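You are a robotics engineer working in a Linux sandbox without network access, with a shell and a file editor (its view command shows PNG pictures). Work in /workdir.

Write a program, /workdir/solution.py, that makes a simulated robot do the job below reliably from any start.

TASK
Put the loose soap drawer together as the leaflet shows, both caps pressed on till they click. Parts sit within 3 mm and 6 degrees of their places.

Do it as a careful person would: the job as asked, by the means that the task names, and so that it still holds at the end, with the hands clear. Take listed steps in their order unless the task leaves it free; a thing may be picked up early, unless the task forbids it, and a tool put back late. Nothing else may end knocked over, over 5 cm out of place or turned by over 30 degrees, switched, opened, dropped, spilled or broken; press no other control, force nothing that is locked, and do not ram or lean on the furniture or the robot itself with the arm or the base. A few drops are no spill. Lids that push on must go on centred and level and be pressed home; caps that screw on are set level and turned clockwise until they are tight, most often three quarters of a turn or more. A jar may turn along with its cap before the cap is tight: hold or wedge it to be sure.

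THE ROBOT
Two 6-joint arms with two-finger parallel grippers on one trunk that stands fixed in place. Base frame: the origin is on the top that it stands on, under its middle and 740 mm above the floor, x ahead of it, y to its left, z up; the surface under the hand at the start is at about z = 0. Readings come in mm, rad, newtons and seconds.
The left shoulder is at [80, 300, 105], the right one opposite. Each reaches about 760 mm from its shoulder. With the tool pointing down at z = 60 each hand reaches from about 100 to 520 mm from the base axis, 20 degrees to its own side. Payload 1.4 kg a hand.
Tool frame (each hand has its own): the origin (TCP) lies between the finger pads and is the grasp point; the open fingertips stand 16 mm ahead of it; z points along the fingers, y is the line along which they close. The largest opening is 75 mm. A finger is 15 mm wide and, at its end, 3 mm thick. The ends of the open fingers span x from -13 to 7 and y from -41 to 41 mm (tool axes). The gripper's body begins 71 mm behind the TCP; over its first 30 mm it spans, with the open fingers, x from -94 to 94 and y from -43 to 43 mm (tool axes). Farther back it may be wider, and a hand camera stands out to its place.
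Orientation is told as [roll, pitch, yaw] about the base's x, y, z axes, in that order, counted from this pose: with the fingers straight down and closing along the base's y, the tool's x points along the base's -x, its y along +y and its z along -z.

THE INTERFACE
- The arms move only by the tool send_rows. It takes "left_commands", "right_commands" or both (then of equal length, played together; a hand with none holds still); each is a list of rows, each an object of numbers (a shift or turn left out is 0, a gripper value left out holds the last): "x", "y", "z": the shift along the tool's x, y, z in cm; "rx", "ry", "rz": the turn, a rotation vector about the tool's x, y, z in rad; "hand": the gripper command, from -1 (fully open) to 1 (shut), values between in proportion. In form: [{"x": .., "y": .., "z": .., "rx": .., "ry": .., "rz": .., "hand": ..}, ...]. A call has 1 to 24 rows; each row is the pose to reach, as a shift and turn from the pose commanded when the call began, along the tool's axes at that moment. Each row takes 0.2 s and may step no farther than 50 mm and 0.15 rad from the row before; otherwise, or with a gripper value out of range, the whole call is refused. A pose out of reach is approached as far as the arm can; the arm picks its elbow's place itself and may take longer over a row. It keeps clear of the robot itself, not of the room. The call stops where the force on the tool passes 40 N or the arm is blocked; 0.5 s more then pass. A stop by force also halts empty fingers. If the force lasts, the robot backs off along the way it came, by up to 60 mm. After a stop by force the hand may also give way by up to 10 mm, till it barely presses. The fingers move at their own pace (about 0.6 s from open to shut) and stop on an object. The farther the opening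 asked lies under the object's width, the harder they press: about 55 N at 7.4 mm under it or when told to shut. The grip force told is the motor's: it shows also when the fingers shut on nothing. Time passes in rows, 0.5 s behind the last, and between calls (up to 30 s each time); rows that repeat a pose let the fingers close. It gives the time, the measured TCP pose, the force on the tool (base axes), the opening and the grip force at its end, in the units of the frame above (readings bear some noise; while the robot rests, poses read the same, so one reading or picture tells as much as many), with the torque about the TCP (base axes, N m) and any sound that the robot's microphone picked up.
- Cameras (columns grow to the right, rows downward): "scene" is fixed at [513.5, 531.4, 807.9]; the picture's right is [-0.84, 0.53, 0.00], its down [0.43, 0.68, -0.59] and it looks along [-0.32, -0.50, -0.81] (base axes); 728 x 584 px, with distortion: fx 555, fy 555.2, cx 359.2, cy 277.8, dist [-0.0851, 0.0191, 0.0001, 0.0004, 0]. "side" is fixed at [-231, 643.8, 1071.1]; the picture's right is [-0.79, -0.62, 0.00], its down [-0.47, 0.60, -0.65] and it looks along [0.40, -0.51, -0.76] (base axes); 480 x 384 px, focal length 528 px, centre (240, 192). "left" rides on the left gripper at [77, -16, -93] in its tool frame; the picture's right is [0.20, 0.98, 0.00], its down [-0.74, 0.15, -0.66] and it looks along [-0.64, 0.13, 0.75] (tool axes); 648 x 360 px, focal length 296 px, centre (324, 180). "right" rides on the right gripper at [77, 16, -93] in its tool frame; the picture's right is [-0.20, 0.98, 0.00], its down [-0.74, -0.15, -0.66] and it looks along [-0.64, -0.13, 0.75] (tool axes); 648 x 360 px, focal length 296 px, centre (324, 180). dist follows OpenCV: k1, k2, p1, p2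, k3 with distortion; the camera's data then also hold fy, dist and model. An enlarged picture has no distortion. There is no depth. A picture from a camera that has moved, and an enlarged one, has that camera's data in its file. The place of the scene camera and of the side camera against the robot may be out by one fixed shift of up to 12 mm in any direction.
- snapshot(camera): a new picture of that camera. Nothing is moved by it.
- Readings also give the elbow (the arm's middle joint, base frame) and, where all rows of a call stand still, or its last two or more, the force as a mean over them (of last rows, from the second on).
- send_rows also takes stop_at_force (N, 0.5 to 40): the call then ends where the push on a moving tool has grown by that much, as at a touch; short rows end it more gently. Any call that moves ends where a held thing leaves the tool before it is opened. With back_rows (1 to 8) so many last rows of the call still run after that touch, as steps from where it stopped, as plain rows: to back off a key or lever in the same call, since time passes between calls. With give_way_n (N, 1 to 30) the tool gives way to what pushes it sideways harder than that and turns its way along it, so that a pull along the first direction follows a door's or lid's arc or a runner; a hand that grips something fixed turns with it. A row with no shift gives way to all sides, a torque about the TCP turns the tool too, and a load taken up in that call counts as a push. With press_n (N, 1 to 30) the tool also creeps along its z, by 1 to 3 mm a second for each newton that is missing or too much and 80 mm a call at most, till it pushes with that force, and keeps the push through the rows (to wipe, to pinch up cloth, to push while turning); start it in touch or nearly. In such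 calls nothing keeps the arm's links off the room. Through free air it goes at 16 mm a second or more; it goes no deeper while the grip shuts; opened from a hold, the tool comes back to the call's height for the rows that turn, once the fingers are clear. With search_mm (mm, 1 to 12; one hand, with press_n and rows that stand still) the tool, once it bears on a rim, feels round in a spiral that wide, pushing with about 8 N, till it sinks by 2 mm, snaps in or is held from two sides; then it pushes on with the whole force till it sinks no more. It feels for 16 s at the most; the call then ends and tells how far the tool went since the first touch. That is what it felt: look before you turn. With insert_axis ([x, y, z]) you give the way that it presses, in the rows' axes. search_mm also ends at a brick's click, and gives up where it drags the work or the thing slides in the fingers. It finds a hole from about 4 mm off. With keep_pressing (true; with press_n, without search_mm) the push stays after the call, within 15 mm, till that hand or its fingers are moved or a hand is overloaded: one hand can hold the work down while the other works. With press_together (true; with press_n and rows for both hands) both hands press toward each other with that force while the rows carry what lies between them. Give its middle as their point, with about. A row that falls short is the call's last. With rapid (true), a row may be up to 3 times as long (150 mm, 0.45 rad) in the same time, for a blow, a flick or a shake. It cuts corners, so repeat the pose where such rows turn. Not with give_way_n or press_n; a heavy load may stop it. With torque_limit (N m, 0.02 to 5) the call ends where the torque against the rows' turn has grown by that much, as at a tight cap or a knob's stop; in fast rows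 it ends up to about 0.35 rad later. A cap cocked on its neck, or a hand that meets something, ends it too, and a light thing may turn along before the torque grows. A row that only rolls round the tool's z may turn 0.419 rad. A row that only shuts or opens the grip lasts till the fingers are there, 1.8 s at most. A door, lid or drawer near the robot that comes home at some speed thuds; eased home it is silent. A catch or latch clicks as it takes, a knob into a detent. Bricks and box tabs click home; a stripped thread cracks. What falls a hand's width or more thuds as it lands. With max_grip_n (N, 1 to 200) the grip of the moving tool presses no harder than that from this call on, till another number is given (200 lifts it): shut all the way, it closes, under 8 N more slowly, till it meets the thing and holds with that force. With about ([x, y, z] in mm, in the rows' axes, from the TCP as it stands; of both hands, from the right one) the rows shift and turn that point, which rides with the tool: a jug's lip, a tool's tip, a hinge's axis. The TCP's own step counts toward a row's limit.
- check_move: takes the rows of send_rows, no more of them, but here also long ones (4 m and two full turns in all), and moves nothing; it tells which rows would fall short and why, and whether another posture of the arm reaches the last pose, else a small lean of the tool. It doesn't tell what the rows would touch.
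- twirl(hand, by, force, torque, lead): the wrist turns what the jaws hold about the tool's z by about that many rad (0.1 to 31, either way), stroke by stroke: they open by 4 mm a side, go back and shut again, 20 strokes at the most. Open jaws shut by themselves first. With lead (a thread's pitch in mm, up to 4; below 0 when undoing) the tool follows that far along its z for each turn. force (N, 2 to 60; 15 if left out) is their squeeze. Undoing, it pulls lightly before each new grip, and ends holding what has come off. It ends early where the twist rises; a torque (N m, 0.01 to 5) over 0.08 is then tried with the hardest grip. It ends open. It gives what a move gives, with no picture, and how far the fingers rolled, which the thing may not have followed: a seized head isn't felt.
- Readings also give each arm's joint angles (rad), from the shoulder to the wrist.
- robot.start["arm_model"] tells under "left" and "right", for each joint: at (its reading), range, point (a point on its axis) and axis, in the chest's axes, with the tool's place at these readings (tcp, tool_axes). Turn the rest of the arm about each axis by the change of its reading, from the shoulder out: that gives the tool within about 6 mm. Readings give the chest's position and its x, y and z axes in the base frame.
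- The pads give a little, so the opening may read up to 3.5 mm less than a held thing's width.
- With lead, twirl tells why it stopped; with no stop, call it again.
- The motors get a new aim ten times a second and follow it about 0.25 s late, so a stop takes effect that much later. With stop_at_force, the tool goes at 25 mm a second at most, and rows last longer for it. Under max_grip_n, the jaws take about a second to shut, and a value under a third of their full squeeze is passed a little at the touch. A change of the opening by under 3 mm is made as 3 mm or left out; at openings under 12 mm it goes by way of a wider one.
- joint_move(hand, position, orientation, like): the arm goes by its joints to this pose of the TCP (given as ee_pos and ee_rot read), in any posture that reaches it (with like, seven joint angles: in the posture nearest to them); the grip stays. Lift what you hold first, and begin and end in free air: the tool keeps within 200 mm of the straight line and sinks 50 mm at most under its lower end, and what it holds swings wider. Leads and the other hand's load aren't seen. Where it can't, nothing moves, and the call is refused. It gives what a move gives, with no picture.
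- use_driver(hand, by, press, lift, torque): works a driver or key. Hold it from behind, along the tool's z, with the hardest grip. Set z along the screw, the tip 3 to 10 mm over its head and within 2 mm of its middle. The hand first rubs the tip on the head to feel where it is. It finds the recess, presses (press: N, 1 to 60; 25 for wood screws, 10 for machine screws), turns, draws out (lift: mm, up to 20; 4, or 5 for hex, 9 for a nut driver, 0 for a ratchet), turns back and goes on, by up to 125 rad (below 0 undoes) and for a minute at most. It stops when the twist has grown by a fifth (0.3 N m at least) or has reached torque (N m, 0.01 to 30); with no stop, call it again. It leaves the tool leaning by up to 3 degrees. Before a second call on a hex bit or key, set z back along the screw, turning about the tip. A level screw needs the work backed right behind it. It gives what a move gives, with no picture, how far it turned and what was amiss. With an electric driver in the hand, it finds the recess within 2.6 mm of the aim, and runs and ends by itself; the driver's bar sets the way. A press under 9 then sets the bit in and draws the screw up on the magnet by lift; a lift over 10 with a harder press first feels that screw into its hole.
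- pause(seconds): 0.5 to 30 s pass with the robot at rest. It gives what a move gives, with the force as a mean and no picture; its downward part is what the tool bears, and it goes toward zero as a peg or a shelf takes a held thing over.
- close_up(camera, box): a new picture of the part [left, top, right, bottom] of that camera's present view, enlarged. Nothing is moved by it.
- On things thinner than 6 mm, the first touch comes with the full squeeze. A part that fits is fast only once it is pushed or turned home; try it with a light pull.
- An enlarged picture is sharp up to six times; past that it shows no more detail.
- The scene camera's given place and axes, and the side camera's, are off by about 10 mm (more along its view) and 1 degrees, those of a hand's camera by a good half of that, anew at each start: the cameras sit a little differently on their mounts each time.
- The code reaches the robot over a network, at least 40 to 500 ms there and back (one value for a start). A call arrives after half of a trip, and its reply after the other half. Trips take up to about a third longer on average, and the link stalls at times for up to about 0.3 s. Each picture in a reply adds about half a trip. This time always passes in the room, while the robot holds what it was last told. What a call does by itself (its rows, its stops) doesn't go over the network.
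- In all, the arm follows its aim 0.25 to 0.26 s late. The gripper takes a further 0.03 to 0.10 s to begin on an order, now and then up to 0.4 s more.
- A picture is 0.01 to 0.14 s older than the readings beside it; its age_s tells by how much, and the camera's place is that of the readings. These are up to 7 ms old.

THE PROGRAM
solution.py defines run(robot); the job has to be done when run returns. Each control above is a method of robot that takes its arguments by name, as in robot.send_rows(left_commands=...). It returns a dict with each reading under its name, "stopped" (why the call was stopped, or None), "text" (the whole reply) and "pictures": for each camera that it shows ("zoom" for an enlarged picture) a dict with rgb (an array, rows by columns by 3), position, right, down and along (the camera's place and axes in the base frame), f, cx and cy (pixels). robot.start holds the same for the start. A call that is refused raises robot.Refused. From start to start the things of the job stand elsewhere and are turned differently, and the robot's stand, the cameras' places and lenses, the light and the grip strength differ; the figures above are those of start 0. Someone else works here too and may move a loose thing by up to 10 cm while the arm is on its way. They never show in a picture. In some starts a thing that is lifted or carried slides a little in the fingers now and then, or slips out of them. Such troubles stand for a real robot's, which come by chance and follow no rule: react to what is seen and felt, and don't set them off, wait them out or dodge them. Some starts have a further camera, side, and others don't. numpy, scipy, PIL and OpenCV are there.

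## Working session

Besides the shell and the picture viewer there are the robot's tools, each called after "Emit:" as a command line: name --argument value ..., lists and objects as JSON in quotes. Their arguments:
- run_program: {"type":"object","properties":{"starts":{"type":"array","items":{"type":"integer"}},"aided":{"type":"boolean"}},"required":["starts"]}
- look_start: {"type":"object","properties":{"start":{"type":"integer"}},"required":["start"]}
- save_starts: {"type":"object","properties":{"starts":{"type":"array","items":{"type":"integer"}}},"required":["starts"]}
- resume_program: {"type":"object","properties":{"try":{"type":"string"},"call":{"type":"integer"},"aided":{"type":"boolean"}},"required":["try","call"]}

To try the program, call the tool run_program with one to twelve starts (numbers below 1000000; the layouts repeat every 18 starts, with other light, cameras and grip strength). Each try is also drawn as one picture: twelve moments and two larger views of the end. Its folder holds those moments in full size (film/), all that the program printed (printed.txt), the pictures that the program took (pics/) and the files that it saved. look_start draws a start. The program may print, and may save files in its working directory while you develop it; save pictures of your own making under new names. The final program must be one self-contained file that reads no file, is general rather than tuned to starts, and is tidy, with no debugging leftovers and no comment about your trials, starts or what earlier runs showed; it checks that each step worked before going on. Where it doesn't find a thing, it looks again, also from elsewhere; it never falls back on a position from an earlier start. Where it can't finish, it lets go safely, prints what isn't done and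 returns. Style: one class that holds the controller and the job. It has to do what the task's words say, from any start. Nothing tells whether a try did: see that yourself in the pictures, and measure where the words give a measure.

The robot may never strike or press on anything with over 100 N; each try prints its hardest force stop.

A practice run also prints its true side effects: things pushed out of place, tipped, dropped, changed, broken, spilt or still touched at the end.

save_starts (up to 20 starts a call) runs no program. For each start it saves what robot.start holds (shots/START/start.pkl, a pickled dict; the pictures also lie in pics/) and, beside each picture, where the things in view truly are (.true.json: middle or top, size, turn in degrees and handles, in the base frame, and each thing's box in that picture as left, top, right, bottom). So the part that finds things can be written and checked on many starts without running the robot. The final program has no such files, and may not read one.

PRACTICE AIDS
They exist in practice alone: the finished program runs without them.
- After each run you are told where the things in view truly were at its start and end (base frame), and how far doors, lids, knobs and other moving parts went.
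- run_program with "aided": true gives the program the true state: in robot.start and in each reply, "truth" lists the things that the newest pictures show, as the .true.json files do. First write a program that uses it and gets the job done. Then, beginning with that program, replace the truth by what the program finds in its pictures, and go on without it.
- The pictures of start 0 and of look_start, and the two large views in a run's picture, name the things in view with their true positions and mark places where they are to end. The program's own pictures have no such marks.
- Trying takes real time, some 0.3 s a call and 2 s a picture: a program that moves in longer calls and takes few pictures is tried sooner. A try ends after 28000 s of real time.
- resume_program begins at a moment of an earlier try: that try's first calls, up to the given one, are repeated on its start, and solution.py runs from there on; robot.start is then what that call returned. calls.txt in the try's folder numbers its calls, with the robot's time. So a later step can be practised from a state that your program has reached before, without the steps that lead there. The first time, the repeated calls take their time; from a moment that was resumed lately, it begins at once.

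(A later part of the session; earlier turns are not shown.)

View /workdir/runs/002_start1/pics/000_scene.png

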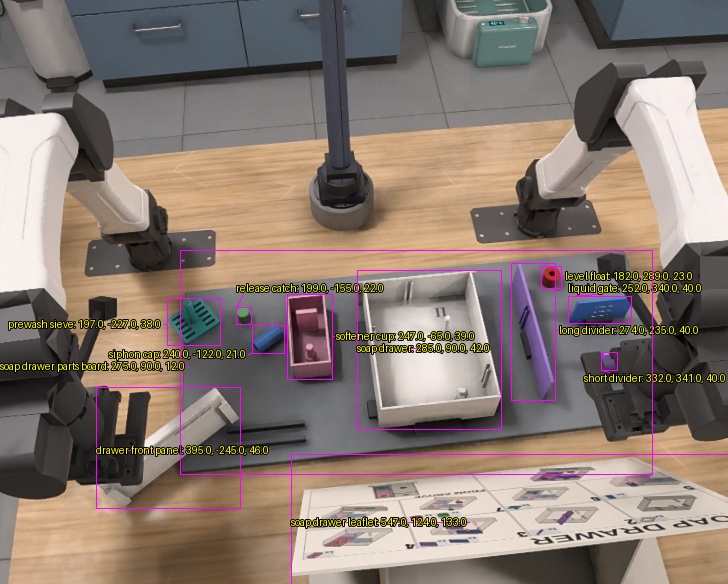

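```bash
cd /workdir; mkdir -p v; cat > tools_view.py <<'E'
import pickle,json,numpy as np,cv2
for g in range(3):
    ims=[]
    for s in range(g*6,g*6+6):
        d=pickle.load(open(f'shots/{s}/start.pkl','rb'))
        im=d['pictures']['scene']['rgb'][:,:,::-1].copy()
        print(s,im.shape,list(d['pictures']),d['pictures']['scene']['position'],d['pictures']['scene']['along'],d['pictures']['scene']['f'],d['pictures']['left']['rgb'].shape,d['pictures']['left']['f'], d['left_ee_pos'],d['right_ee_pos'],d['chest position'])
        im=cv2.resize(im,(728,584))
        cv2.putText(im,str(s),(10,30),0,1,(0,0,255),2)
        ims.append(im)
    cv2.imwrite(f'v/all{g}.png',np.vstack([np.hstack(ims[:3]),np.hstack(ims[3:])]))
E
python3 tools_view.py
python3 - <<'E'
import json,glob
for s in range(18):
    T={}
    for f in glob.glob(f'/workdir/shots/{s}/pics/*.true.json'):
        for t in json.load(open(f))['things']: T[t['name']]=t
    print('--',s)
    for n,t in T.items():
        print('  ',n,t.get('centre'),t.get('size'),t.get('yaw'),t.get('tilt'),t.get('foot_top_z'))
E
```

```text
0 (584, 728, 3) ['scene', 'right', 'left', 'side'] [513.5 531.4 807.9] [-0.3159 -0.4991 -0.8069] 555.0 (360, 648, 3) 296.2 [399.4, 296.6, 117.2] [399.5, -296.3, 130.7] [-0.0, -0.0, 105.0]
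1 (584, 728, 3) ['scene', 'right', 'left', 'side'] [723.7 -42.2 891.8] [-0.5565  0.0561 -0.829 ] 713.6 (360, 648, 3) 296.2 [398.9, 296.5, 132.4] [399.0, -297.1, 131.8] [-0.1, -0.1, 105.2]
2 (584, 728, 3) ['scene', 'right', 'left', 'side'] [1364.3 -427.9 1217.3] [-0.6954  0.249  -0.6741] 741.0 (360, 648, 3) 296.2 [399.8, 296.3, 119.0] [399.1, -297.1, 130.7] [-0.1, 0.2, 105.0]
3 (584, 728, 3) ['scene', 'right', 'left', 'side'] [ 340.5  791.2 1042. ] [-0.087  -0.6344 -0.7681] 741.0 (360, 648, 3) 296.2 [399.3, 296.3, 116.7] [398.9, -297.0, 130.8] [0.1, -0.0, 104.9]
4 (584, 728, 3) ['scene', 'right', 'left', 'side'] [850.  219.  656.6] [-0.7065 -0.304  -0.6391] 700.2 (360, 648, 3) 296.2 [399.8, 296.4, 114.4] [399.1, -297.1, 130.6] [-0.0, 0.1, 105.1]
5 (584, 728, 3) ['scene', 'right', 'left', 'side'] [1049.6 -547.4  911.7] [-0.638   0.4004 -0.6577] 741.0 (360, 648, 3) 296.2 [399.1, 296.7, 121.0] [399.3, -296.7, 130.7] [0.1, -0.1, 104.9]
6 (584, 728, 3) ['scene', 'right', 'left', 'side'] [1185.6 -214.5  924.9] [-0.7383  0.173  -0.6519] 741.0 (360, 648, 3) 296.2 [399.7, 296.3, 130.2] [399.1, -296.6, 130.8] [-0.0, -0.0, 104.9]
7 (584, 728, 3) ['scene', 'right', 'left', 'side'] [ -52.5 -422.5  858.4] [ 0.361   0.4143 -0.8355] 594.1 (360, 648, 3) 296.2 [399.0, 296.5, 130.1] [398.7, -296.6, 130.4] [0.1, -0.0, 105.1]
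8 (584, 728, 3) ['scene', 'right', 'left', 'side'] [-114.  -210.4  844.8] [ 0.4581  0.2487 -0.8534] 569.2 (360, 648, 3) 296.2 [399.7, 296.3, 130.3] [399.0, -296.9, 130.6] [0.1, 0.1, 105.0]
9 (584, 728, 3) ['scene', 'right', 'left', 'side'] [884.  494.7 619.2] [-0.6575 -0.4732 -0.5863] 719.1 (360, 648, 3) 296.2 [397.4, 296.2, 138.0] [397.2, -297.5, 130.9] [0.0, 0.1, 104.9]
10 (584, 728, 3) ['scene', 'right', 'left', 'side'] [1251.1  -21.9  870.8] [-0.7972  0.0061 -0.6037] 741.0 (360, 648, 3) 296.2 [399.1, 296.7, 130.1] [399.3, -297.0, 130.3] [0.1, 0.1, 105.1]
11 (584, 728, 3) ['scene', 'right', 'left', 'side'] [279.1 544.8 848.9] [-0.0135 -0.5445 -0.8387] 615.1 (360, 648, 3) 296.2 [399.3, 296.5, 120.5] [399.5, -296.8, 130.8] [0.0, 0.1, 105.2]
12 (584, 728, 3) ['scene', 'right', 'left', 'side'] [659.3 532.  776.1] [-0.4289 -0.4709 -0.7709] 557.5 (360, 648, 3) 296.2 [399.0, 296.2, 130.3] [399.6, -296.7, 130.7] [-0.0, 0.2, 105.0]
13 (584, 728, 3) ['scene', 'right', 'left', 'side'] [-18.1  20.5 998.3] [ 0.3216 -0.0659 -0.9446] 711.5 (360, 648, 3) 296.2 [399.7, 296.0, 120.9] [399.6, -296.9, 130.6] [0.0, -0.1, 105.0]
14 (584, 728, 3) ['scene', 'right', 'left', 'side'] [ 760.7 -171.4  861.4] [-0.5065  0.1915 -0.8407] 611.4 (360, 648, 3) 296.2 [399.3, 296.3, 130.1] [399.4, -297.9, 130.7] [-0.2, 0.0, 105.0]
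15 (584, 728, 3) ['scene', 'right', 'left', 'side'] [884.7 777.1 866. ] [-0.5319 -0.5729 -0.6236] 741.0 (360, 648, 3) 296.2 [399.1, 296.1, 130.7] [399.7, -296.7, 130.7] [0.0, -0.1, 105.1]
16 (584, 728, 3) ['scene', 'right', 'left', 'side'] [ 642.7  717.3 1083.3] [-0.2983 -0.5581 -0.7743] 741.0 (360, 648, 3) 296.2 [399.0, 296.5, 116.8] [399.0, -296.3, 130.7] [0.1, -0.1, 105.0]
17 (584, 728, 3) ['scene', 'right', 'left', 'side'] [-587.9 -575.6  779.3] [ 0.7552  0.4381 -0.4876] 741.0 (360, 648, 3) 296.2 [399.6, 296.3, 114.8] [399.1, -296.7, 130.6] [-0.2, 0.1, 105.1]
-- 0
   long divider [272.0, 226.0, 22.0] [14.0, 183.0, 55.0] -88.0 85 [11.0, 32.0]
   short divider [395.0, 366.0, 40.0] [57.0, 4.0, 55.0] -88.0 0 [12.0, 67.0]
   liquid gate [315.0, 364.0, 40.0] [81.0, 4.0, 55.0] -88.0 0 [12.0, 67.0]
   softener cup [348.0, -78.0, 39.0] [53.0, 106.0, 54.0] -78.0 0 [12.0, 66.0]
   prewash sieve [268.0, -210.0, 38.0] [52.0, 57.0, 52.0] 18.0 0 [12.0, 64.0]
   level float [219.0, 298.0, 23.0] [24.0, 24.0, 22.0] 19.0 0 [12.0, 34.0]
   drawer front panel [452.0, -102.0, 47.0] [176.0, 21.0, 70.0] -88.0 0 [12.0, 82.0]
   siphon cap [403.0, -4.0, 21.0] [19.0, 19.0, 42.0] -140.0 90 [8.0, 35.0]
   release catch [415.0, -142.0, 22.0] [18.0, 18.0, 20.0] 147.0 0 [12.0, 32.0]
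   soap drawer [352.0, 114.0, 42.0] [164.0, 190.0, 60.0] -88.0 0 [12.0, 72.0]
   soap drawer parts board [342.0, 115.0, 12.0] [660.0, 270.0, 24.0] -88.0 0 [0.0, 24.0]
   soap drawer leaflet [607.0, 107.0, 133.0] [420.0, 193.0, 265.0] -85.0 0 [0.0, 265.0]
   small yellow t-shirt [264.0, 600.0, 30.0] None None None None
-- 1
   long divider [274.0, 235.0, 40.0] [14.0, 183.0, 55.0] -89.0 0 [12.0, 67.0]
   short divider [332.0, 341.0, 40.0] [57.0, 4.0, 55.0] -89.0 0 [12.0, 67.0]
   liquid gate [252.0, 340.0, 40.0] [81.0, 4.0, 55.0] -89.0 0 [12.0, 67.0]
   softener cup [247.0, -65.0, 39.0] [53.0, 106.0, 54.0] -89.0 0 [12.0, 66.0]
   prewash sieve [197.0, -227.0, 38.0] [52.0, 57.0, 52.0] 34.0 0 [12.0, 64.0]
   level float [182.0, 289.0, 23.0] [24.0, 24.0, 22.0] 114.0 0 [12.0, 34.0]
   drawer front panel [395.0, -245.0, 46.0] [176.0, 21.0, 70.0] -57.0 8 [0.0, 93.0]
   siphon cap [240.0, -122.0, 21.0] [19.0, 19.0, 42.0] 35.0 90 [8.0, 35.0]
   release catch [199.0, -155.0, 22.0] [18.0, 18.0, 20.0] -113.0 0 [12.0, 32.0]
   soap drawer leaflet [547.0, 124.0, 133.0] [420.0, 193.0, 265.0] -90.0 0 [0.0, 265.0]
   soap drawer [285.0, 90.0, 42.0] [164.0, 190.0, 60.0] -89.0 0 [12.0, 72.0]
   soap drawer parts board [275.0, 90.0, 12.0] [660.0, 270.0, 24.0] -89.0 0 [0.0, 24.0]
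   small yellow t-shirt [205.0, 576.0, 30.0] None None None None
-- 2
   long divider [350.0, 124.0, 40.0] [14.0, 183.0, 55.0] -97.0 0 [12.0, 67.0]
   short divider [423.0, 221.0, 40.0] [57.0, 4.0, 55.0] -97.0 0 [12.0, 67.0]
   liquid gate [343.0, 230.0, 40.0] [81.0, 4.0, 55.0] -97.0 0 [12.0, 67.0]
   softener cup [309.0, -181.0, 39.0] [53.0, 106.0, 54.0] -42.0 0 [12.0, 66.0]
   prewash sieve [217.0, -314.0, 38.0] [52.0, 57.0, 52.0] -161.0 0 [12.0, 64.0]
   level float [228.0, 126.0, 23.0] [24.0, 24.0, 22.0] -23.0 0 [12.0, 34.0]
   drawer front panel [421.0, -273.0, 47.0] [176.0, 21.0, 70.0] 82.0 0 [12.0, 82.0]
   siphon cap [393.0, -167.0, 22.0] [19.0, 19.0, 42.0] -27.0 90 [12.0, 31.0]
   release catch [278.0, -363.0, 10.0] [18.0, 18.0, 20.0] 59.0 0 [0.0, 20.0]
   small yellow t-shirt [328.0, 471.0, 30.0] None None None None
   soap drawer [342.0, -21.0, 42.0] [164.0, 190.0, 60.0] -97.0 0 [12.0, 72.0]
   soap drawer parts board [332.0, -20.0, 12.0] [660.0, 270.0, 24.0] -97.0 0 [0.0, 24.0]
   soap drawer leaflet [588.0, -33.0, 133.0] [420.0, 193.0, 265.0] -96.0 0 [0.0, 265.0]
   shower head body [585.0, 236.0, -169.0] [104.0, 227.0, 64.0] -97.0 0 [-201.0, -137.0]
   shower head parts board [591.0, 235.0, -198.0] [660.0, 270.0, 30.0] -97.0 0 [-213.0, -183.0]
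   spray plate [616.0, 76.0, -194.0] [104.0, 104.0, 14.0] -97.0 0 [-201.0, -187.0]
-- 3
   long divider [332.0, 204.0, 40.0] [14.0, 183.0, 55.0] -89.0 0 [12.0, 67.0]
   short divider [390.0, 310.0, 40.0] [57.0, 4.0, 55.0] -89.0 0 [12.0, 67.0]
   liquid gate [310.0, 308.0, 40.0] [81.0, 4.0, 55.0] -89.0 0 [12.0, 67.0]
   softener cup [309.0, -97.0, 39.0] [53.0, 106.0, 54.0] -89.0 0 [12.0, 66.0]
   prewash sieve [292.0, -284.0, 35.0] [52.0, 57.0, 52.0] -100.0 21 [0.0, 71.0]
   level float [143.0, 254.0, 11.0] [24.0, 24.0, 22.0] -157.0 0 [0.0, 22.0]
   drawer front panel [444.0, -159.0, 47.0] [176.0, 21.0, 70.0] -89.0 0 [12.0, 82.0]
   siphon cap [360.0, -161.0, 33.0] [19.0, 19.0, 42.0] -89.0 0 [12.0, 54.0]
   release catch [260.0, -206.0, 22.0] [18.0, 18.0, 20.0] 57.0 0 [12.0, 32.0]
   soap drawer [346.0, 59.0, 42.0] [164.0, 190.0, 60.0] -89.0 0 [12.0, 72.0]
   soap drawer parts board [336.0, 59.0, 12.0] [660.0, 270.0, 24.0] -89.0 0 [0.0, 24.0]
   soap drawer leaflet [599.0, 90.0, 133.0] [420.0, 193.0, 265.0] -92.0 0 [0.0, 265.0]
   small yellow t-shirt [260.0, 544.0, 30.0] None None None None
-- 4
   long divider [295.0, 140.0, 40.0] [14.0, 183.0, 55.0] -83.0 0 [12.0, 67.0]
   short divider [341.0, 252.0, 40.0] [57.0, 4.0, 55.0] -83.0 0 [12.0, 67.0]
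   liquid gate [261.0, 242.0, 40.0] [81.0, 4.0, 55.0] -83.0 0 [12.0, 67.0]
   softener cup [268.0, -182.0, 39.0] [53.0, 106.0, 54.0] 6.0 0 [12.0, 66.0]
   prewash sieve [309.0, -318.0, 38.0] [52.0, 57.0, 52.0] 1.0 0 [12.0, 64.0]
   level float [116.0, 173.0, 11.0] [24.0, 24.0, 22.0] 62.0 0 [0.0, 22.0]
   drawer front panel [445.0, -208.0, 47.0] [176.0, 21.0, 70.0] -83.0 0 [12.0, 82.0]
   siphon cap [362.0, -219.0, 33.0] [19.0, 19.0, 42.0] -83.0 0 [12.0, 54.0]
   release catch [395.0, -274.0, 22.0] [18.0, 18.0, 20.0] 53.0 0 [12.0, 32.0]
   small yellow t-shirt [186.0, 471.0, 30.0] None None None None
   soap drawer [324.0, -2.0, 42.0] [164.0, 190.0, 60.0] -83.0 0 [12.0, 72.0]
   soap drawer parts board [314.0, -3.0, 12.0] [660.0, 270.0, 24.0] -83.0 0 [0.0, 24.0]
   soap drawer leaflet [585.0, -21.0, 133.0] [420.0, 193.0, 265.0] -84.0 0 [0.0, 265.0]
-- 5
   long divider [342.0, 150.0, 40.0] [14.0, 183.0, 55.0] -80.0 0 [12.0, 67.0]
   short divider [383.0, 264.0, 40.0] [57.0, 4.0, 55.0] -80.0 0 [12.0, 67.0]
   liquid gate [304.0, 250.0, 40.0] [81.0, 4.0, 55.0] -80.0 0 [12.0, 67.0]
   softener cup [381.0, -170.0, 39.0] [53.0, 106.0, 54.0] -158.0 0 [12.0, 66.0]
   prewash sieve [387.0, -303.0, 38.0] [52.0, 57.0, 52.0] 154.0 0 [12.0, 64.0]
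   level float [207.0, 298.0, 23.0] [24.0, 24.0, 22.0] -160.0 0 [12.0, 34.0]
   drawer front panel [508.0, -191.0, 47.0] [176.0, 21.0, 70.0] -80.0 0 [12.0, 82.0]
   siphon cap [451.0, -143.0, 22.0] [19.0, 19.0, 42.0] -24.0 90 [12.0, 31.0]
   release catch [454.0, -218.0, 22.0] [18.0, 18.0, 20.0] -94.0 0 [12.0, 32.0]
   small yellow t-shirt [219.0, 475.0, 30.0] None None None None
   soap drawer [377.0, 9.0, 42.0] [164.0, 190.0, 60.0] -80.0 0 [12.0, 72.0]
   soap drawer parts board [368.0, 7.0, 12.0] [660.0, 270.0, 24.0] -80.0 0 [0.0, 24.0]
   soap drawer leaflet [635.0, 34.0, 133.0] [420.0, 193.0, 265.0] -79.0 0 [0.0, 265.0]
   shower head parts board [539.0, 327.0, -198.0] [660.0, 270.0, 30.0] -80.0 0 [-213.0, -183.0]
-- 6
   long divider [341.0, 167.0, 40.0] [14.0, 183.0, 55.0] -82.0 0 [12.0, 67.0]
   short divider [385.0, 279.0, 40.0] [57.0, 4.0, 55.0] -82.0 0 [12.0, 67.0]
   liquid gate [305.0, 268.0, 40.0] [81.0, 4.0, 55.0] -82.0 0 [12.0, 67.0]
   softener cup [355.0, -135.0, 39.0] [53.0, 106.0, 54.0] -82.0 0 [12.0, 66.0]
   prewash sieve [420.0, -281.0, 38.0] [52.0, 57.0, 52.0] 7.0 0 [12.0, 64.0]
   level float [184.0, 137.0, 11.0] [24.0, 24.0, 22.0] -78.0 90 [-5.0, 27.0]
   drawer front panel [496.0, -179.0, 47.0] [176.0, 21.0, 70.0] -82.0 0 [12.0, 82.0]
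   siphon cap [429.0, -184.0, 22.0] [19.0, 19.0, 42.0] -41.0 90 [12.0, 31.0]
   release catch [366.0, -328.0, 9.0] [18.0, 18.0, 20.0] -168.0 90 [-4.0, 21.0]
   small yellow t-shirt [226.0, 495.0, 30.0] None None None None
   soap drawer [372.0, 25.0, 42.0] [164.0, 190.0, 60.0] -82.0 0 [12.0, 72.0]
   soap drawer parts board [362.0, 23.0, 12.0] [660.0, 270.0, 24.0] -82.0 0 [0.0, 24.0]
   soap drawer leaflet [620.0, 52.0, 133.0] [420.0, 193.0, 265.0] -85.0 0 [0.0, 265.0]
   shower head body [536.0, 337.0, -169.0] [104.0, 227.0, 64.0] -82.0 0 [-201.0, -137.0]
   shower head parts board [543.0, 338.0, -198.0] [660.0, 270.0, 30.0] -82.0 0 [-213.0, -183.0]
   spray plate [610.0, 191.0, -194.0] [104.0, 104.0, 14.0] -82.0 0 [-201.0, -187.0]
-- 7
   long divider [368.0, 75.0, 24.0] [14.0, 183.0, 55.0] -103.0 108 [8.0, 41.0]
   short divider [449.0, 179.0, 40.0] [57.0, 4.0, 55.0] -103.0 0 [12.0, 67.0]
   liquid gate [371.0, 198.0, 40.0] [81.0, 4.0, 55.0] -103.0 0 [12.0, 67.0]
   softener cup [226.0, -193.0, 39.0] [53.0, 106.0, 54.0] -177.0 0 [12.0, 66.0]
   prewash sieve [231.0, -349.0, 38.0] [52.0, 57.0, 52.0] 99.0 0 [12.0, 64.0]
   level float [222.0, 216.0, 11.0] [24.0, 24.0, 22.0] 64.0 0 [0.0, 22.0]
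   drawer front panel [383.0, -288.0, 47.0] [176.0, 21.0, 70.0] -103.0 0 [12.0, 82.0]
   siphon cap [288.0, -238.0, 21.0] [19.0, 19.0, 42.0] 170.0 90 [8.0, 35.0]
   release catch [412.0, -365.0, 9.0] [18.0, 18.0, 20.0] -108.0 90 [-4.0, 21.0]
   small yellow t-shirt [382.0, 439.0, 30.0] None None None None
   soap drawer [343.0, -53.0, 42.0] [164.0, 190.0, 60.0] -103.0 0 [12.0, 72.0]
   soap drawer leaflet [590.0, -89.0, 133.0] [420.0, 193.0, 265.0] -104.0 0 [0.0, 265.0]
   soap drawer parts board [333.0, -50.0, 12.0] [660.0, 270.0, 24.0] -103.0 0 [0.0, 24.0]
-- 8
   long divider [409.0, 176.0, 40.0] [14.0, 183.0, 55.0] -104.0 0 [12.0, 67.0]
   short divider [493.0, 263.0, 40.0] [57.0, 4.0, 55.0] -104.0 0 [12.0, 67.0]
   liquid gate [415.0, 282.0, 40.0] [81.0, 4.0, 55.0] -104.0 0 [12.0, 67.0]
   softener cup [320.0, -138.0, 39.0] [53.0, 106.0, 54.0] -155.0 0 [12.0, 66.0]
   prewash sieve [225.0, -255.0, 38.0] [52.0, 57.0, 52.0] 121.0 0 [12.0, 64.0]
   level float [281.0, 322.0, 11.0] [24.0, 24.0, 22.0] 56.0 0 [0.0, 22.0]
   drawer front panel [419.0, -204.0, 47.0] [176.0, 21.0, 70.0] -104.0 0 [12.0, 82.0]
   siphon cap [417.0, 135.0, 22.0] [19.0, 19.0, 42.0] -22.0 90 [12.0, 31.0]
   release catch [286.0, -273.0, 22.0] [18.0, 18.0, 20.0] -115.0 0 [12.0, 32.0]
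   small yellow t-shirt [430.0, 523.0, 30.0] None None None None
   soap drawer [383.0, 33.0, 42.0] [164.0, 190.0, 60.0] -104.0 0 [12.0, 72.0]
   soap drawer parts board [373.0, 35.0, 12.0] [660.0, 270.0, 24.0] -104.0 0 [0.0, 24.0]
   soap drawer leaflet [642.0, -13.0, 133.0] [420.0, 193.0, 265.0] -106.0 0 [0.0, 265.0]
-- 9
   long divider [423.0, 192.0, 40.0] [14.0, 183.0, 55.0] -101.0 0 [12.0, 67.0]
   short divider [502.0, 284.0, 40.0] [57.0, 4.0, 55.0] -101.0 0 [12.0, 67.0]
   liquid gate [423.0, 299.0, 40.0] [81.0, 4.0, 55.0] -101.0 0 [12.0, 67.0]
   softener cup [313.0, -104.0, 39.0] [53.0, 106.0, 54.0] 177.0 0 [12.0, 66.0]
   prewash sieve [286.0, -209.0, 38.0] [52.0, 57.0, 52.0] -101.0 0 [12.0, 64.0]
   level float [309.0, 398.0, 11.0] [24.0, 24.0, 22.0] -103.0 0 [0.0, 22.0]
   drawer front panel [457.0, -186.0, 47.0] [176.0, 21.0, 70.0] -101.0 0 [12.0, 82.0]
   siphon cap [386.0, -92.0, 22.0] [19.0, 19.0, 42.0] -34.0 90 [12.0, 31.0]
   release catch [353.0, -319.0, 9.0] [18.0, 18.0, 20.0] -5.0 90 [-2.0, 19.0]
   small yellow t-shirt [423.0, 540.0, 30.0] None None None None
   soap drawer [406.0, 48.0, 42.0] [164.0, 190.0, 60.0] -101.0 0 [12.0, 72.0]
   soap drawer parts board [396.0, 49.0, 12.0] [660.0, 270.0, 24.0] -101.0 0 [0.0, 24.0]
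   soap drawer leaflet [654.0, 6.0, 133.0] [420.0, 193.0, 265.0] -100.0 0 [0.0, 265.0]
-- 10
   long divider [352.0, 152.0, 40.0] [14.0, 183.0, 55.0] -91.0 0 [12.0, 67.0]
   short divider [413.0, 256.0, 40.0] [57.0, 4.0, 55.0] -91.0 0 [12.0, 67.0]
   liquid gate [333.0, 257.0, 40.0] [81.0, 4.0, 55.0] -91.0 0 [12.0, 67.0]
   softener cup [354.0, -166.0, 39.0] [53.0, 106.0, 54.0] -14.0 0 [12.0, 66.0]
   prewash sieve [285.0, -267.0, 38.0] [52.0, 57.0, 52.0] -91.0 0 [12.0, 64.0]
   level float [201.0, 294.0, 11.0] [24.0, 24.0, 22.0] 120.0 0 [0.0, 22.0]
   drawer front panel [449.0, -215.0, 47.0] [176.0, 21.0, 70.0] -91.0 0 [12.0, 82.0]
   siphon cap [262.0, -208.0, 22.0] [19.0, 19.0, 42.0] -20.0 90 [12.0, 31.0]
   release catch [499.0, -275.0, 9.0] [18.0, 18.0, 20.0] 91.0 90 [-4.0, 21.0]
   small yellow t-shirt [293.0, 495.0, 30.0] None None None None
   soap drawer [359.0, 7.0, 42.0] [164.0, 190.0, 60.0] -91.0 0 [12.0, 72.0]
   soap drawer parts board [349.0, 7.0, 12.0] [660.0, 270.0, 24.0] -91.0 0 [0.0, 24.0]
   soap drawer leaflet [622.0, -8.0, 133.0] [420.0, 193.0, 265.0] -90.0 0 [0.0, 265.0]
   shower head body [573.0, 288.0, -169.0] [104.0, 227.0, 64.0] -91.0 0 [-201.0, -137.0]
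   shower head parts board [579.0, 288.0, -198.0] [660.0, 270.0, 30.0] -91.0 0 [-213.0, -183.0]
   spray plate [621.0, 132.0, -194.0] [104.0, 104.0, 14.0] -91.0 0 [-201.0, -187.0]
-- 11
   long divider [376.0, 220.0, 40.0] [14.0, 183.0, 55.0] -99.0 0 [12.0, 67.0]
   short divider [451.0, 314.0, 40.0] [57.0, 4.0, 55.0] -99.0 0 [12.0, 67.0]
   liquid gate [372.0, 326.0, 40.0] [81.0, 4.0, 55.0] -99.0 0 [12.0, 67.0]
   softener cup [301.0, -73.0, 39.0] [53.0, 106.0, 54.0] -99.0 0 [12.0, 66.0]
   prewash sieve [276.0, -162.0, 38.0] [52.0, 57.0, 52.0] -40.0 0 [12.0, 64.0]
   level float [237.0, 307.0, 11.0] [24.0, 24.0, 22.0] -25.0 0 [0.0, 22.0]
   drawer front panel [424.0, -157.0, 47.0] [176.0, 21.0, 70.0] -99.0 0 [12.0, 82.0]
   siphon cap [378.0, -105.0, 22.0] [19.0, 19.0, 42.0] -19.0 90 [12.0, 31.0]
   release catch [366.0, -283.0, 9.0] [18.0, 18.0, 20.0] 170.0 90 [-4.0, 21.0]
   soap drawer [364.0, 75.0, 42.0] [164.0, 190.0, 60.0] -99.0 0 [12.0, 72.0]
   soap drawer parts board [354.0, 76.0, 12.0] [660.0, 270.0, 24.0] -99.0 0 [0.0, 24.0]
   small yellow t-shirt [363.0, 567.0, 30.0] None None None None
   soap drawer leaflet [604.0, 10.0, 133.0] [420.0, 193.0, 265.0] -97.0 0 [0.0, 265.0]
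-- 12
   long divider [502.0, 295.0, 18.0] [14.0, 183.0, 55.0] -110.0 90 [7.0, 29.0]
   short divider [458.0, 339.0, 40.0] [57.0, 4.0, 55.0] -96.0 0 [12.0, 67.0]
   liquid gate [378.0, 348.0, 40.0] [81.0, 4.0, 55.0] -96.0 0 [12.0, 67.0]
   softener cup [273.0, -49.0, 39.0] [53.0, 106.0, 54.0] 93.0 0 [12.0, 66.0]
   prewash sieve [260.0, -237.0, 34.0] [52.0, 57.0, 52.0] 87.0 21 [0.0, 68.0]
   level float [228.0, 319.0, 11.0] [24.0, 24.0, 22.0] -100.0 0 [0.0, 22.0]
   drawer front panel [469.0, -149.0, 47.0] [176.0, 21.0, 70.0] -97.0 0 [12.0, 82.0]
   siphon cap [408.0, -66.0, 21.0] [19.0, 19.0, 42.0] -119.0 90 [8.0, 35.0]
   release catch [352.0, -247.0, 9.0] [18.0, 18.0, 20.0] 172.0 90 [-2.0, 19.0]
   soap drawer [380.0, 96.0, 42.0] [164.0, 190.0, 60.0] -96.0 0 [12.0, 72.0]
   soap drawer parts board [370.0, 97.0, 12.0] [660.0, 270.0, 24.0] -96.0 0 [0.0, 24.0]
   small yellow t-shirt [361.0, 589.0, 30.0] None None None None
   soap drawer leaflet [637.0, 65.0, 133.0] [420.0, 193.0, 265.0] -96.0 0 [0.0, 265.0]
-- 13
   long divider [355.0, 214.0, 40.0] [14.0, 183.0, 55.0] -174.0 0 [12.0, 67.0]
   short divider [383.0, 268.0, 40.0] [57.0, 4.0, 55.0] -87.0 0 [12.0, 67.0]
   liquid gate [303.0, 265.0, 40.0] [81.0, 4.0, 55.0] -87.0 0 [12.0, 67.0]
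   softener cup [259.0, -145.0, 39.0] [53.0, 106.0, 54.0] 158.0 0 [12.0, 66.0]
   prewash sieve [266.0, -266.0, 38.0] [52.0, 57.0, 52.0] 137.0 0 [12.0, 64.0]
   level float [137.0, 284.0, 11.0] [24.0, 24.0, 22.0] -68.0 0 [0.0, 22.0]
   drawer front panel [448.0, -199.0, 47.0] [176.0, 21.0, 70.0] -87.0 0 [12.0, 82.0]
   siphon cap [407.0, -102.0, 21.0] [19.0, 19.0, 42.0] -61.0 90 [8.0, 35.0]
   release catch [449.0, -350.0, 10.0] [18.0, 18.0, 20.0] 125.0 180 [0.0, 20.0]
   soap drawer leaflet [592.0, 108.0, 133.0] [420.0, 193.0, 265.0] -89.0 0 [0.0, 265.0]
   small yellow t-shirt [247.0, 499.0, 30.0] None None None None
   soap drawer [344.0, 16.0, 42.0] [164.0, 190.0, 60.0] -87.0 0 [12.0, 72.0]
   soap drawer parts board [334.0, 16.0, 12.0] [660.0, 270.0, 24.0] -87.0 0 [0.0, 24.0]
   shower head parts board [546.0, 311.0, -198.0] [660.0, 270.0, 30.0] -87.0 0 [-213.0, -183.0]
-- 14
   long divider [403.0, 131.0, 33.0] [14.0, 183.0, 55.0] 91.0 49 [7.0, 58.0]
   short divider [417.0, 285.0, 40.0] [57.0, 4.0, 55.0] -88.0 0 [12.0, 67.0]
   liquid gate [337.0, 282.0, 40.0] [81.0, 4.0, 55.0] -88.0 0 [12.0, 67.0]
   softener cup [290.0, -135.0, 39.0] [53.0, 106.0, 54.0] -33.0 0 [12.0, 66.0]
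   prewash sieve [298.0, -264.0, 38.0] [52.0, 57.0, 52.0] -97.0 0 [12.0, 64.0]
   level float [183.0, 215.0, 11.0] [24.0, 24.0, 22.0] 33.0 0 [0.0, 22.0]
   drawer front panel [508.0, -234.0, 47.0] [176.0, 21.0, 70.0] -88.0 0 [12.0, 82.0]
   siphon cap [472.0, -80.0, 21.0] [19.0, 19.0, 42.0] -173.0 90 [8.0, 35.0]
   release catch [372.0, -238.0, 22.0] [18.0, 18.0, 20.0] -67.0 0 [12.0, 32.0]
   small yellow t-shirt [285.0, 518.0, 30.0] None None None None
   soap drawer [376.0, 33.0, 42.0] [164.0, 190.0, 60.0] -88.0 0 [12.0, 72.0]
   soap drawer parts board [366.0, 33.0, 12.0] [660.0, 270.0, 24.0] -88.0 0 [0.0, 24.0]
   soap drawer leaflet [626.0, 42.0, 133.0] [420.0, 193.0, 265.0] -88.0 0 [0.0, 265.0]
-- 15
   long divider [425.0, 186.0, 21.0] [14.0, 183.0, 55.0] 71.0 80 [6.0, 37.0]
   short divider [441.0, 326.0, 40.0] [57.0, 4.0, 55.0] -97.0 0 [12.0, 67.0]
   liquid gate [361.0, 336.0, 40.0] [81.0, 4.0, 55.0] -97.0 0 [12.0, 67.0]
   softener cup [357.0, -107.0, 39.0] [53.0, 106.0, 54.0] -18.0 0 [12.0, 66.0]
   prewash sieve [227.0, -229.0, 38.0] [52.0, 57.0, 52.0] -4.0 0 [12.0, 64.0]
   level float [259.0, 315.0, 23.0] [24.0, 24.0, 22.0] 53.0 0 [12.0, 34.0]
   drawer front panel [427.0, -146.0, 47.0] [176.0, 21.0, 70.0] -97.0 0 [12.0, 82.0]
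   siphon cap [276.0, -111.0, 21.0] [19.0, 19.0, 42.0] 140.0 90 [8.0, 35.0]
   release catch [326.0, -211.0, 22.0] [18.0, 18.0, 20.0] -30.0 0 [12.0, 32.0]
   soap drawer [361.0, 84.0, 42.0] [164.0, 190.0, 60.0] -97.0 0 [12.0, 72.0]
   soap drawer parts board [351.0, 85.0, 12.0] [660.0, 270.0, 24.0] -97.0 0 [0.0, 24.0]
   small yellow t-shirt [346.0, 577.0, 30.0] None None None None
   soap drawer leaflet [621.0, 59.0, 133.0] [420.0, 193.0, 265.0] -96.0 0 [0.0, 265.0]
-- 16
   long divider [315.0, 217.0, 40.0] [14.0, 183.0, 55.0] -80.0 0 [12.0, 67.0]
   short divider [355.0, 331.0, 40.0] [57.0, 4.0, 55.0] -80.0 0 [12.0, 67.0]
   liquid gate [277.0, 317.0, 40.0] [81.0, 4.0, 55.0] -80.0 0 [12.0, 67.0]
   softener cup [394.0, -64.0, 39.0] [53.0, 106.0, 54.0] 78.0 0 [12.0, 66.0]
   prewash sieve [316.0, -241.0, 38.0] [52.0, 57.0, 52.0] 118.0 0 [12.0, 64.0]
   level float [139.0, 191.0, 11.0] [24.0, 24.0, 22.0] 0.0 0 [0.0, 22.0]
   drawer front panel [511.0, -221.0, 47.0] [176.0, 21.0, 70.0] -169.0 0 [12.0, 82.0]
   siphon cap [281.0, -53.0, 22.0] [19.0, 19.0, 42.0] 18.0 90 [12.0, 31.0]
   release catch [379.0, -185.0, 22.0] [18.0, 18.0, 20.0] 158.0 0 [12.0, 32.0]
   soap drawer [351.0, 77.0, 42.0] [164.0, 190.0, 60.0] -80.0 0 [12.0, 72.0]
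   soap drawer parts board [341.0, 75.0, 12.0] [660.0, 270.0, 24.0] -80.0 0 [0.0, 24.0]
   soap drawer leaflet [591.0, 113.0, 133.0] [420.0, 193.0, 265.0] -79.0 0 [0.0, 265.0]
   small yellow t-shirt [190.0, 542.0, 30.0] None None None None
   hand towel [206.0, -548.0, 433.0] None None None None
-- 17
   long divider [405.0, 190.0, 40.0] [14.0, 183.0, 55.0] -101.0 0 [12.0, 67.0]
   short divider [484.0, 281.0, 40.0] [57.0, 4.0, 55.0] -101.0 0 [12.0, 67.0]
   liquid gate [406.0, 297.0, 40.0] [81.0, 4.0, 55.0] -101.0 0 [12.0, 67.0]
   softener cup [319.0, -99.0, 39.0] [53.0, 106.0, 54.0] -101.0 0 [12.0, 66.0]
   prewash sieve [244.0, -276.0, 35.0] [52.0, 57.0, 52.0] 56.0 17 [0.0, 70.0]
   level float [350.0, 375.0, 23.0] [24.0, 24.0, 22.0] -43.0 0 [12.0, 34.0]
   drawer front panel [434.0, -276.0, 47.0] [176.0, 21.0, 70.0] 50.0 0 [12.0, 82.0]
   siphon cap [256.0, -148.0, 22.0] [19.0, 19.0, 42.0] -41.0 90 [12.0, 31.0]
   release catch [323.0, -271.0, 22.0] [18.0, 18.0, 20.0] 15.0 0 [12.0, 32.0]
   small yellow t-shirt [406.0, 538.0, 30.0] None None None None
   soap drawer [388.0, 45.0, 42.0] [164.0, 190.0, 60.0] -101.0 0 [12.0, 72.0]
   soap drawer parts board [378.0, 47.0, 12.0] [660.0, 270.0, 24.0] -101.0 0 [0.0, 24.0]
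   soap drawer leaflet [662.0, 105.0, 133.0] [420.0, 193.0, 265.0] -103.0 0 [0.0, 265.0]
   shower head parts board [653.0, 285.0, -198.0] [660.0, 270.0, 30.0] -101.0 0 [-213.0, -183.0]
```

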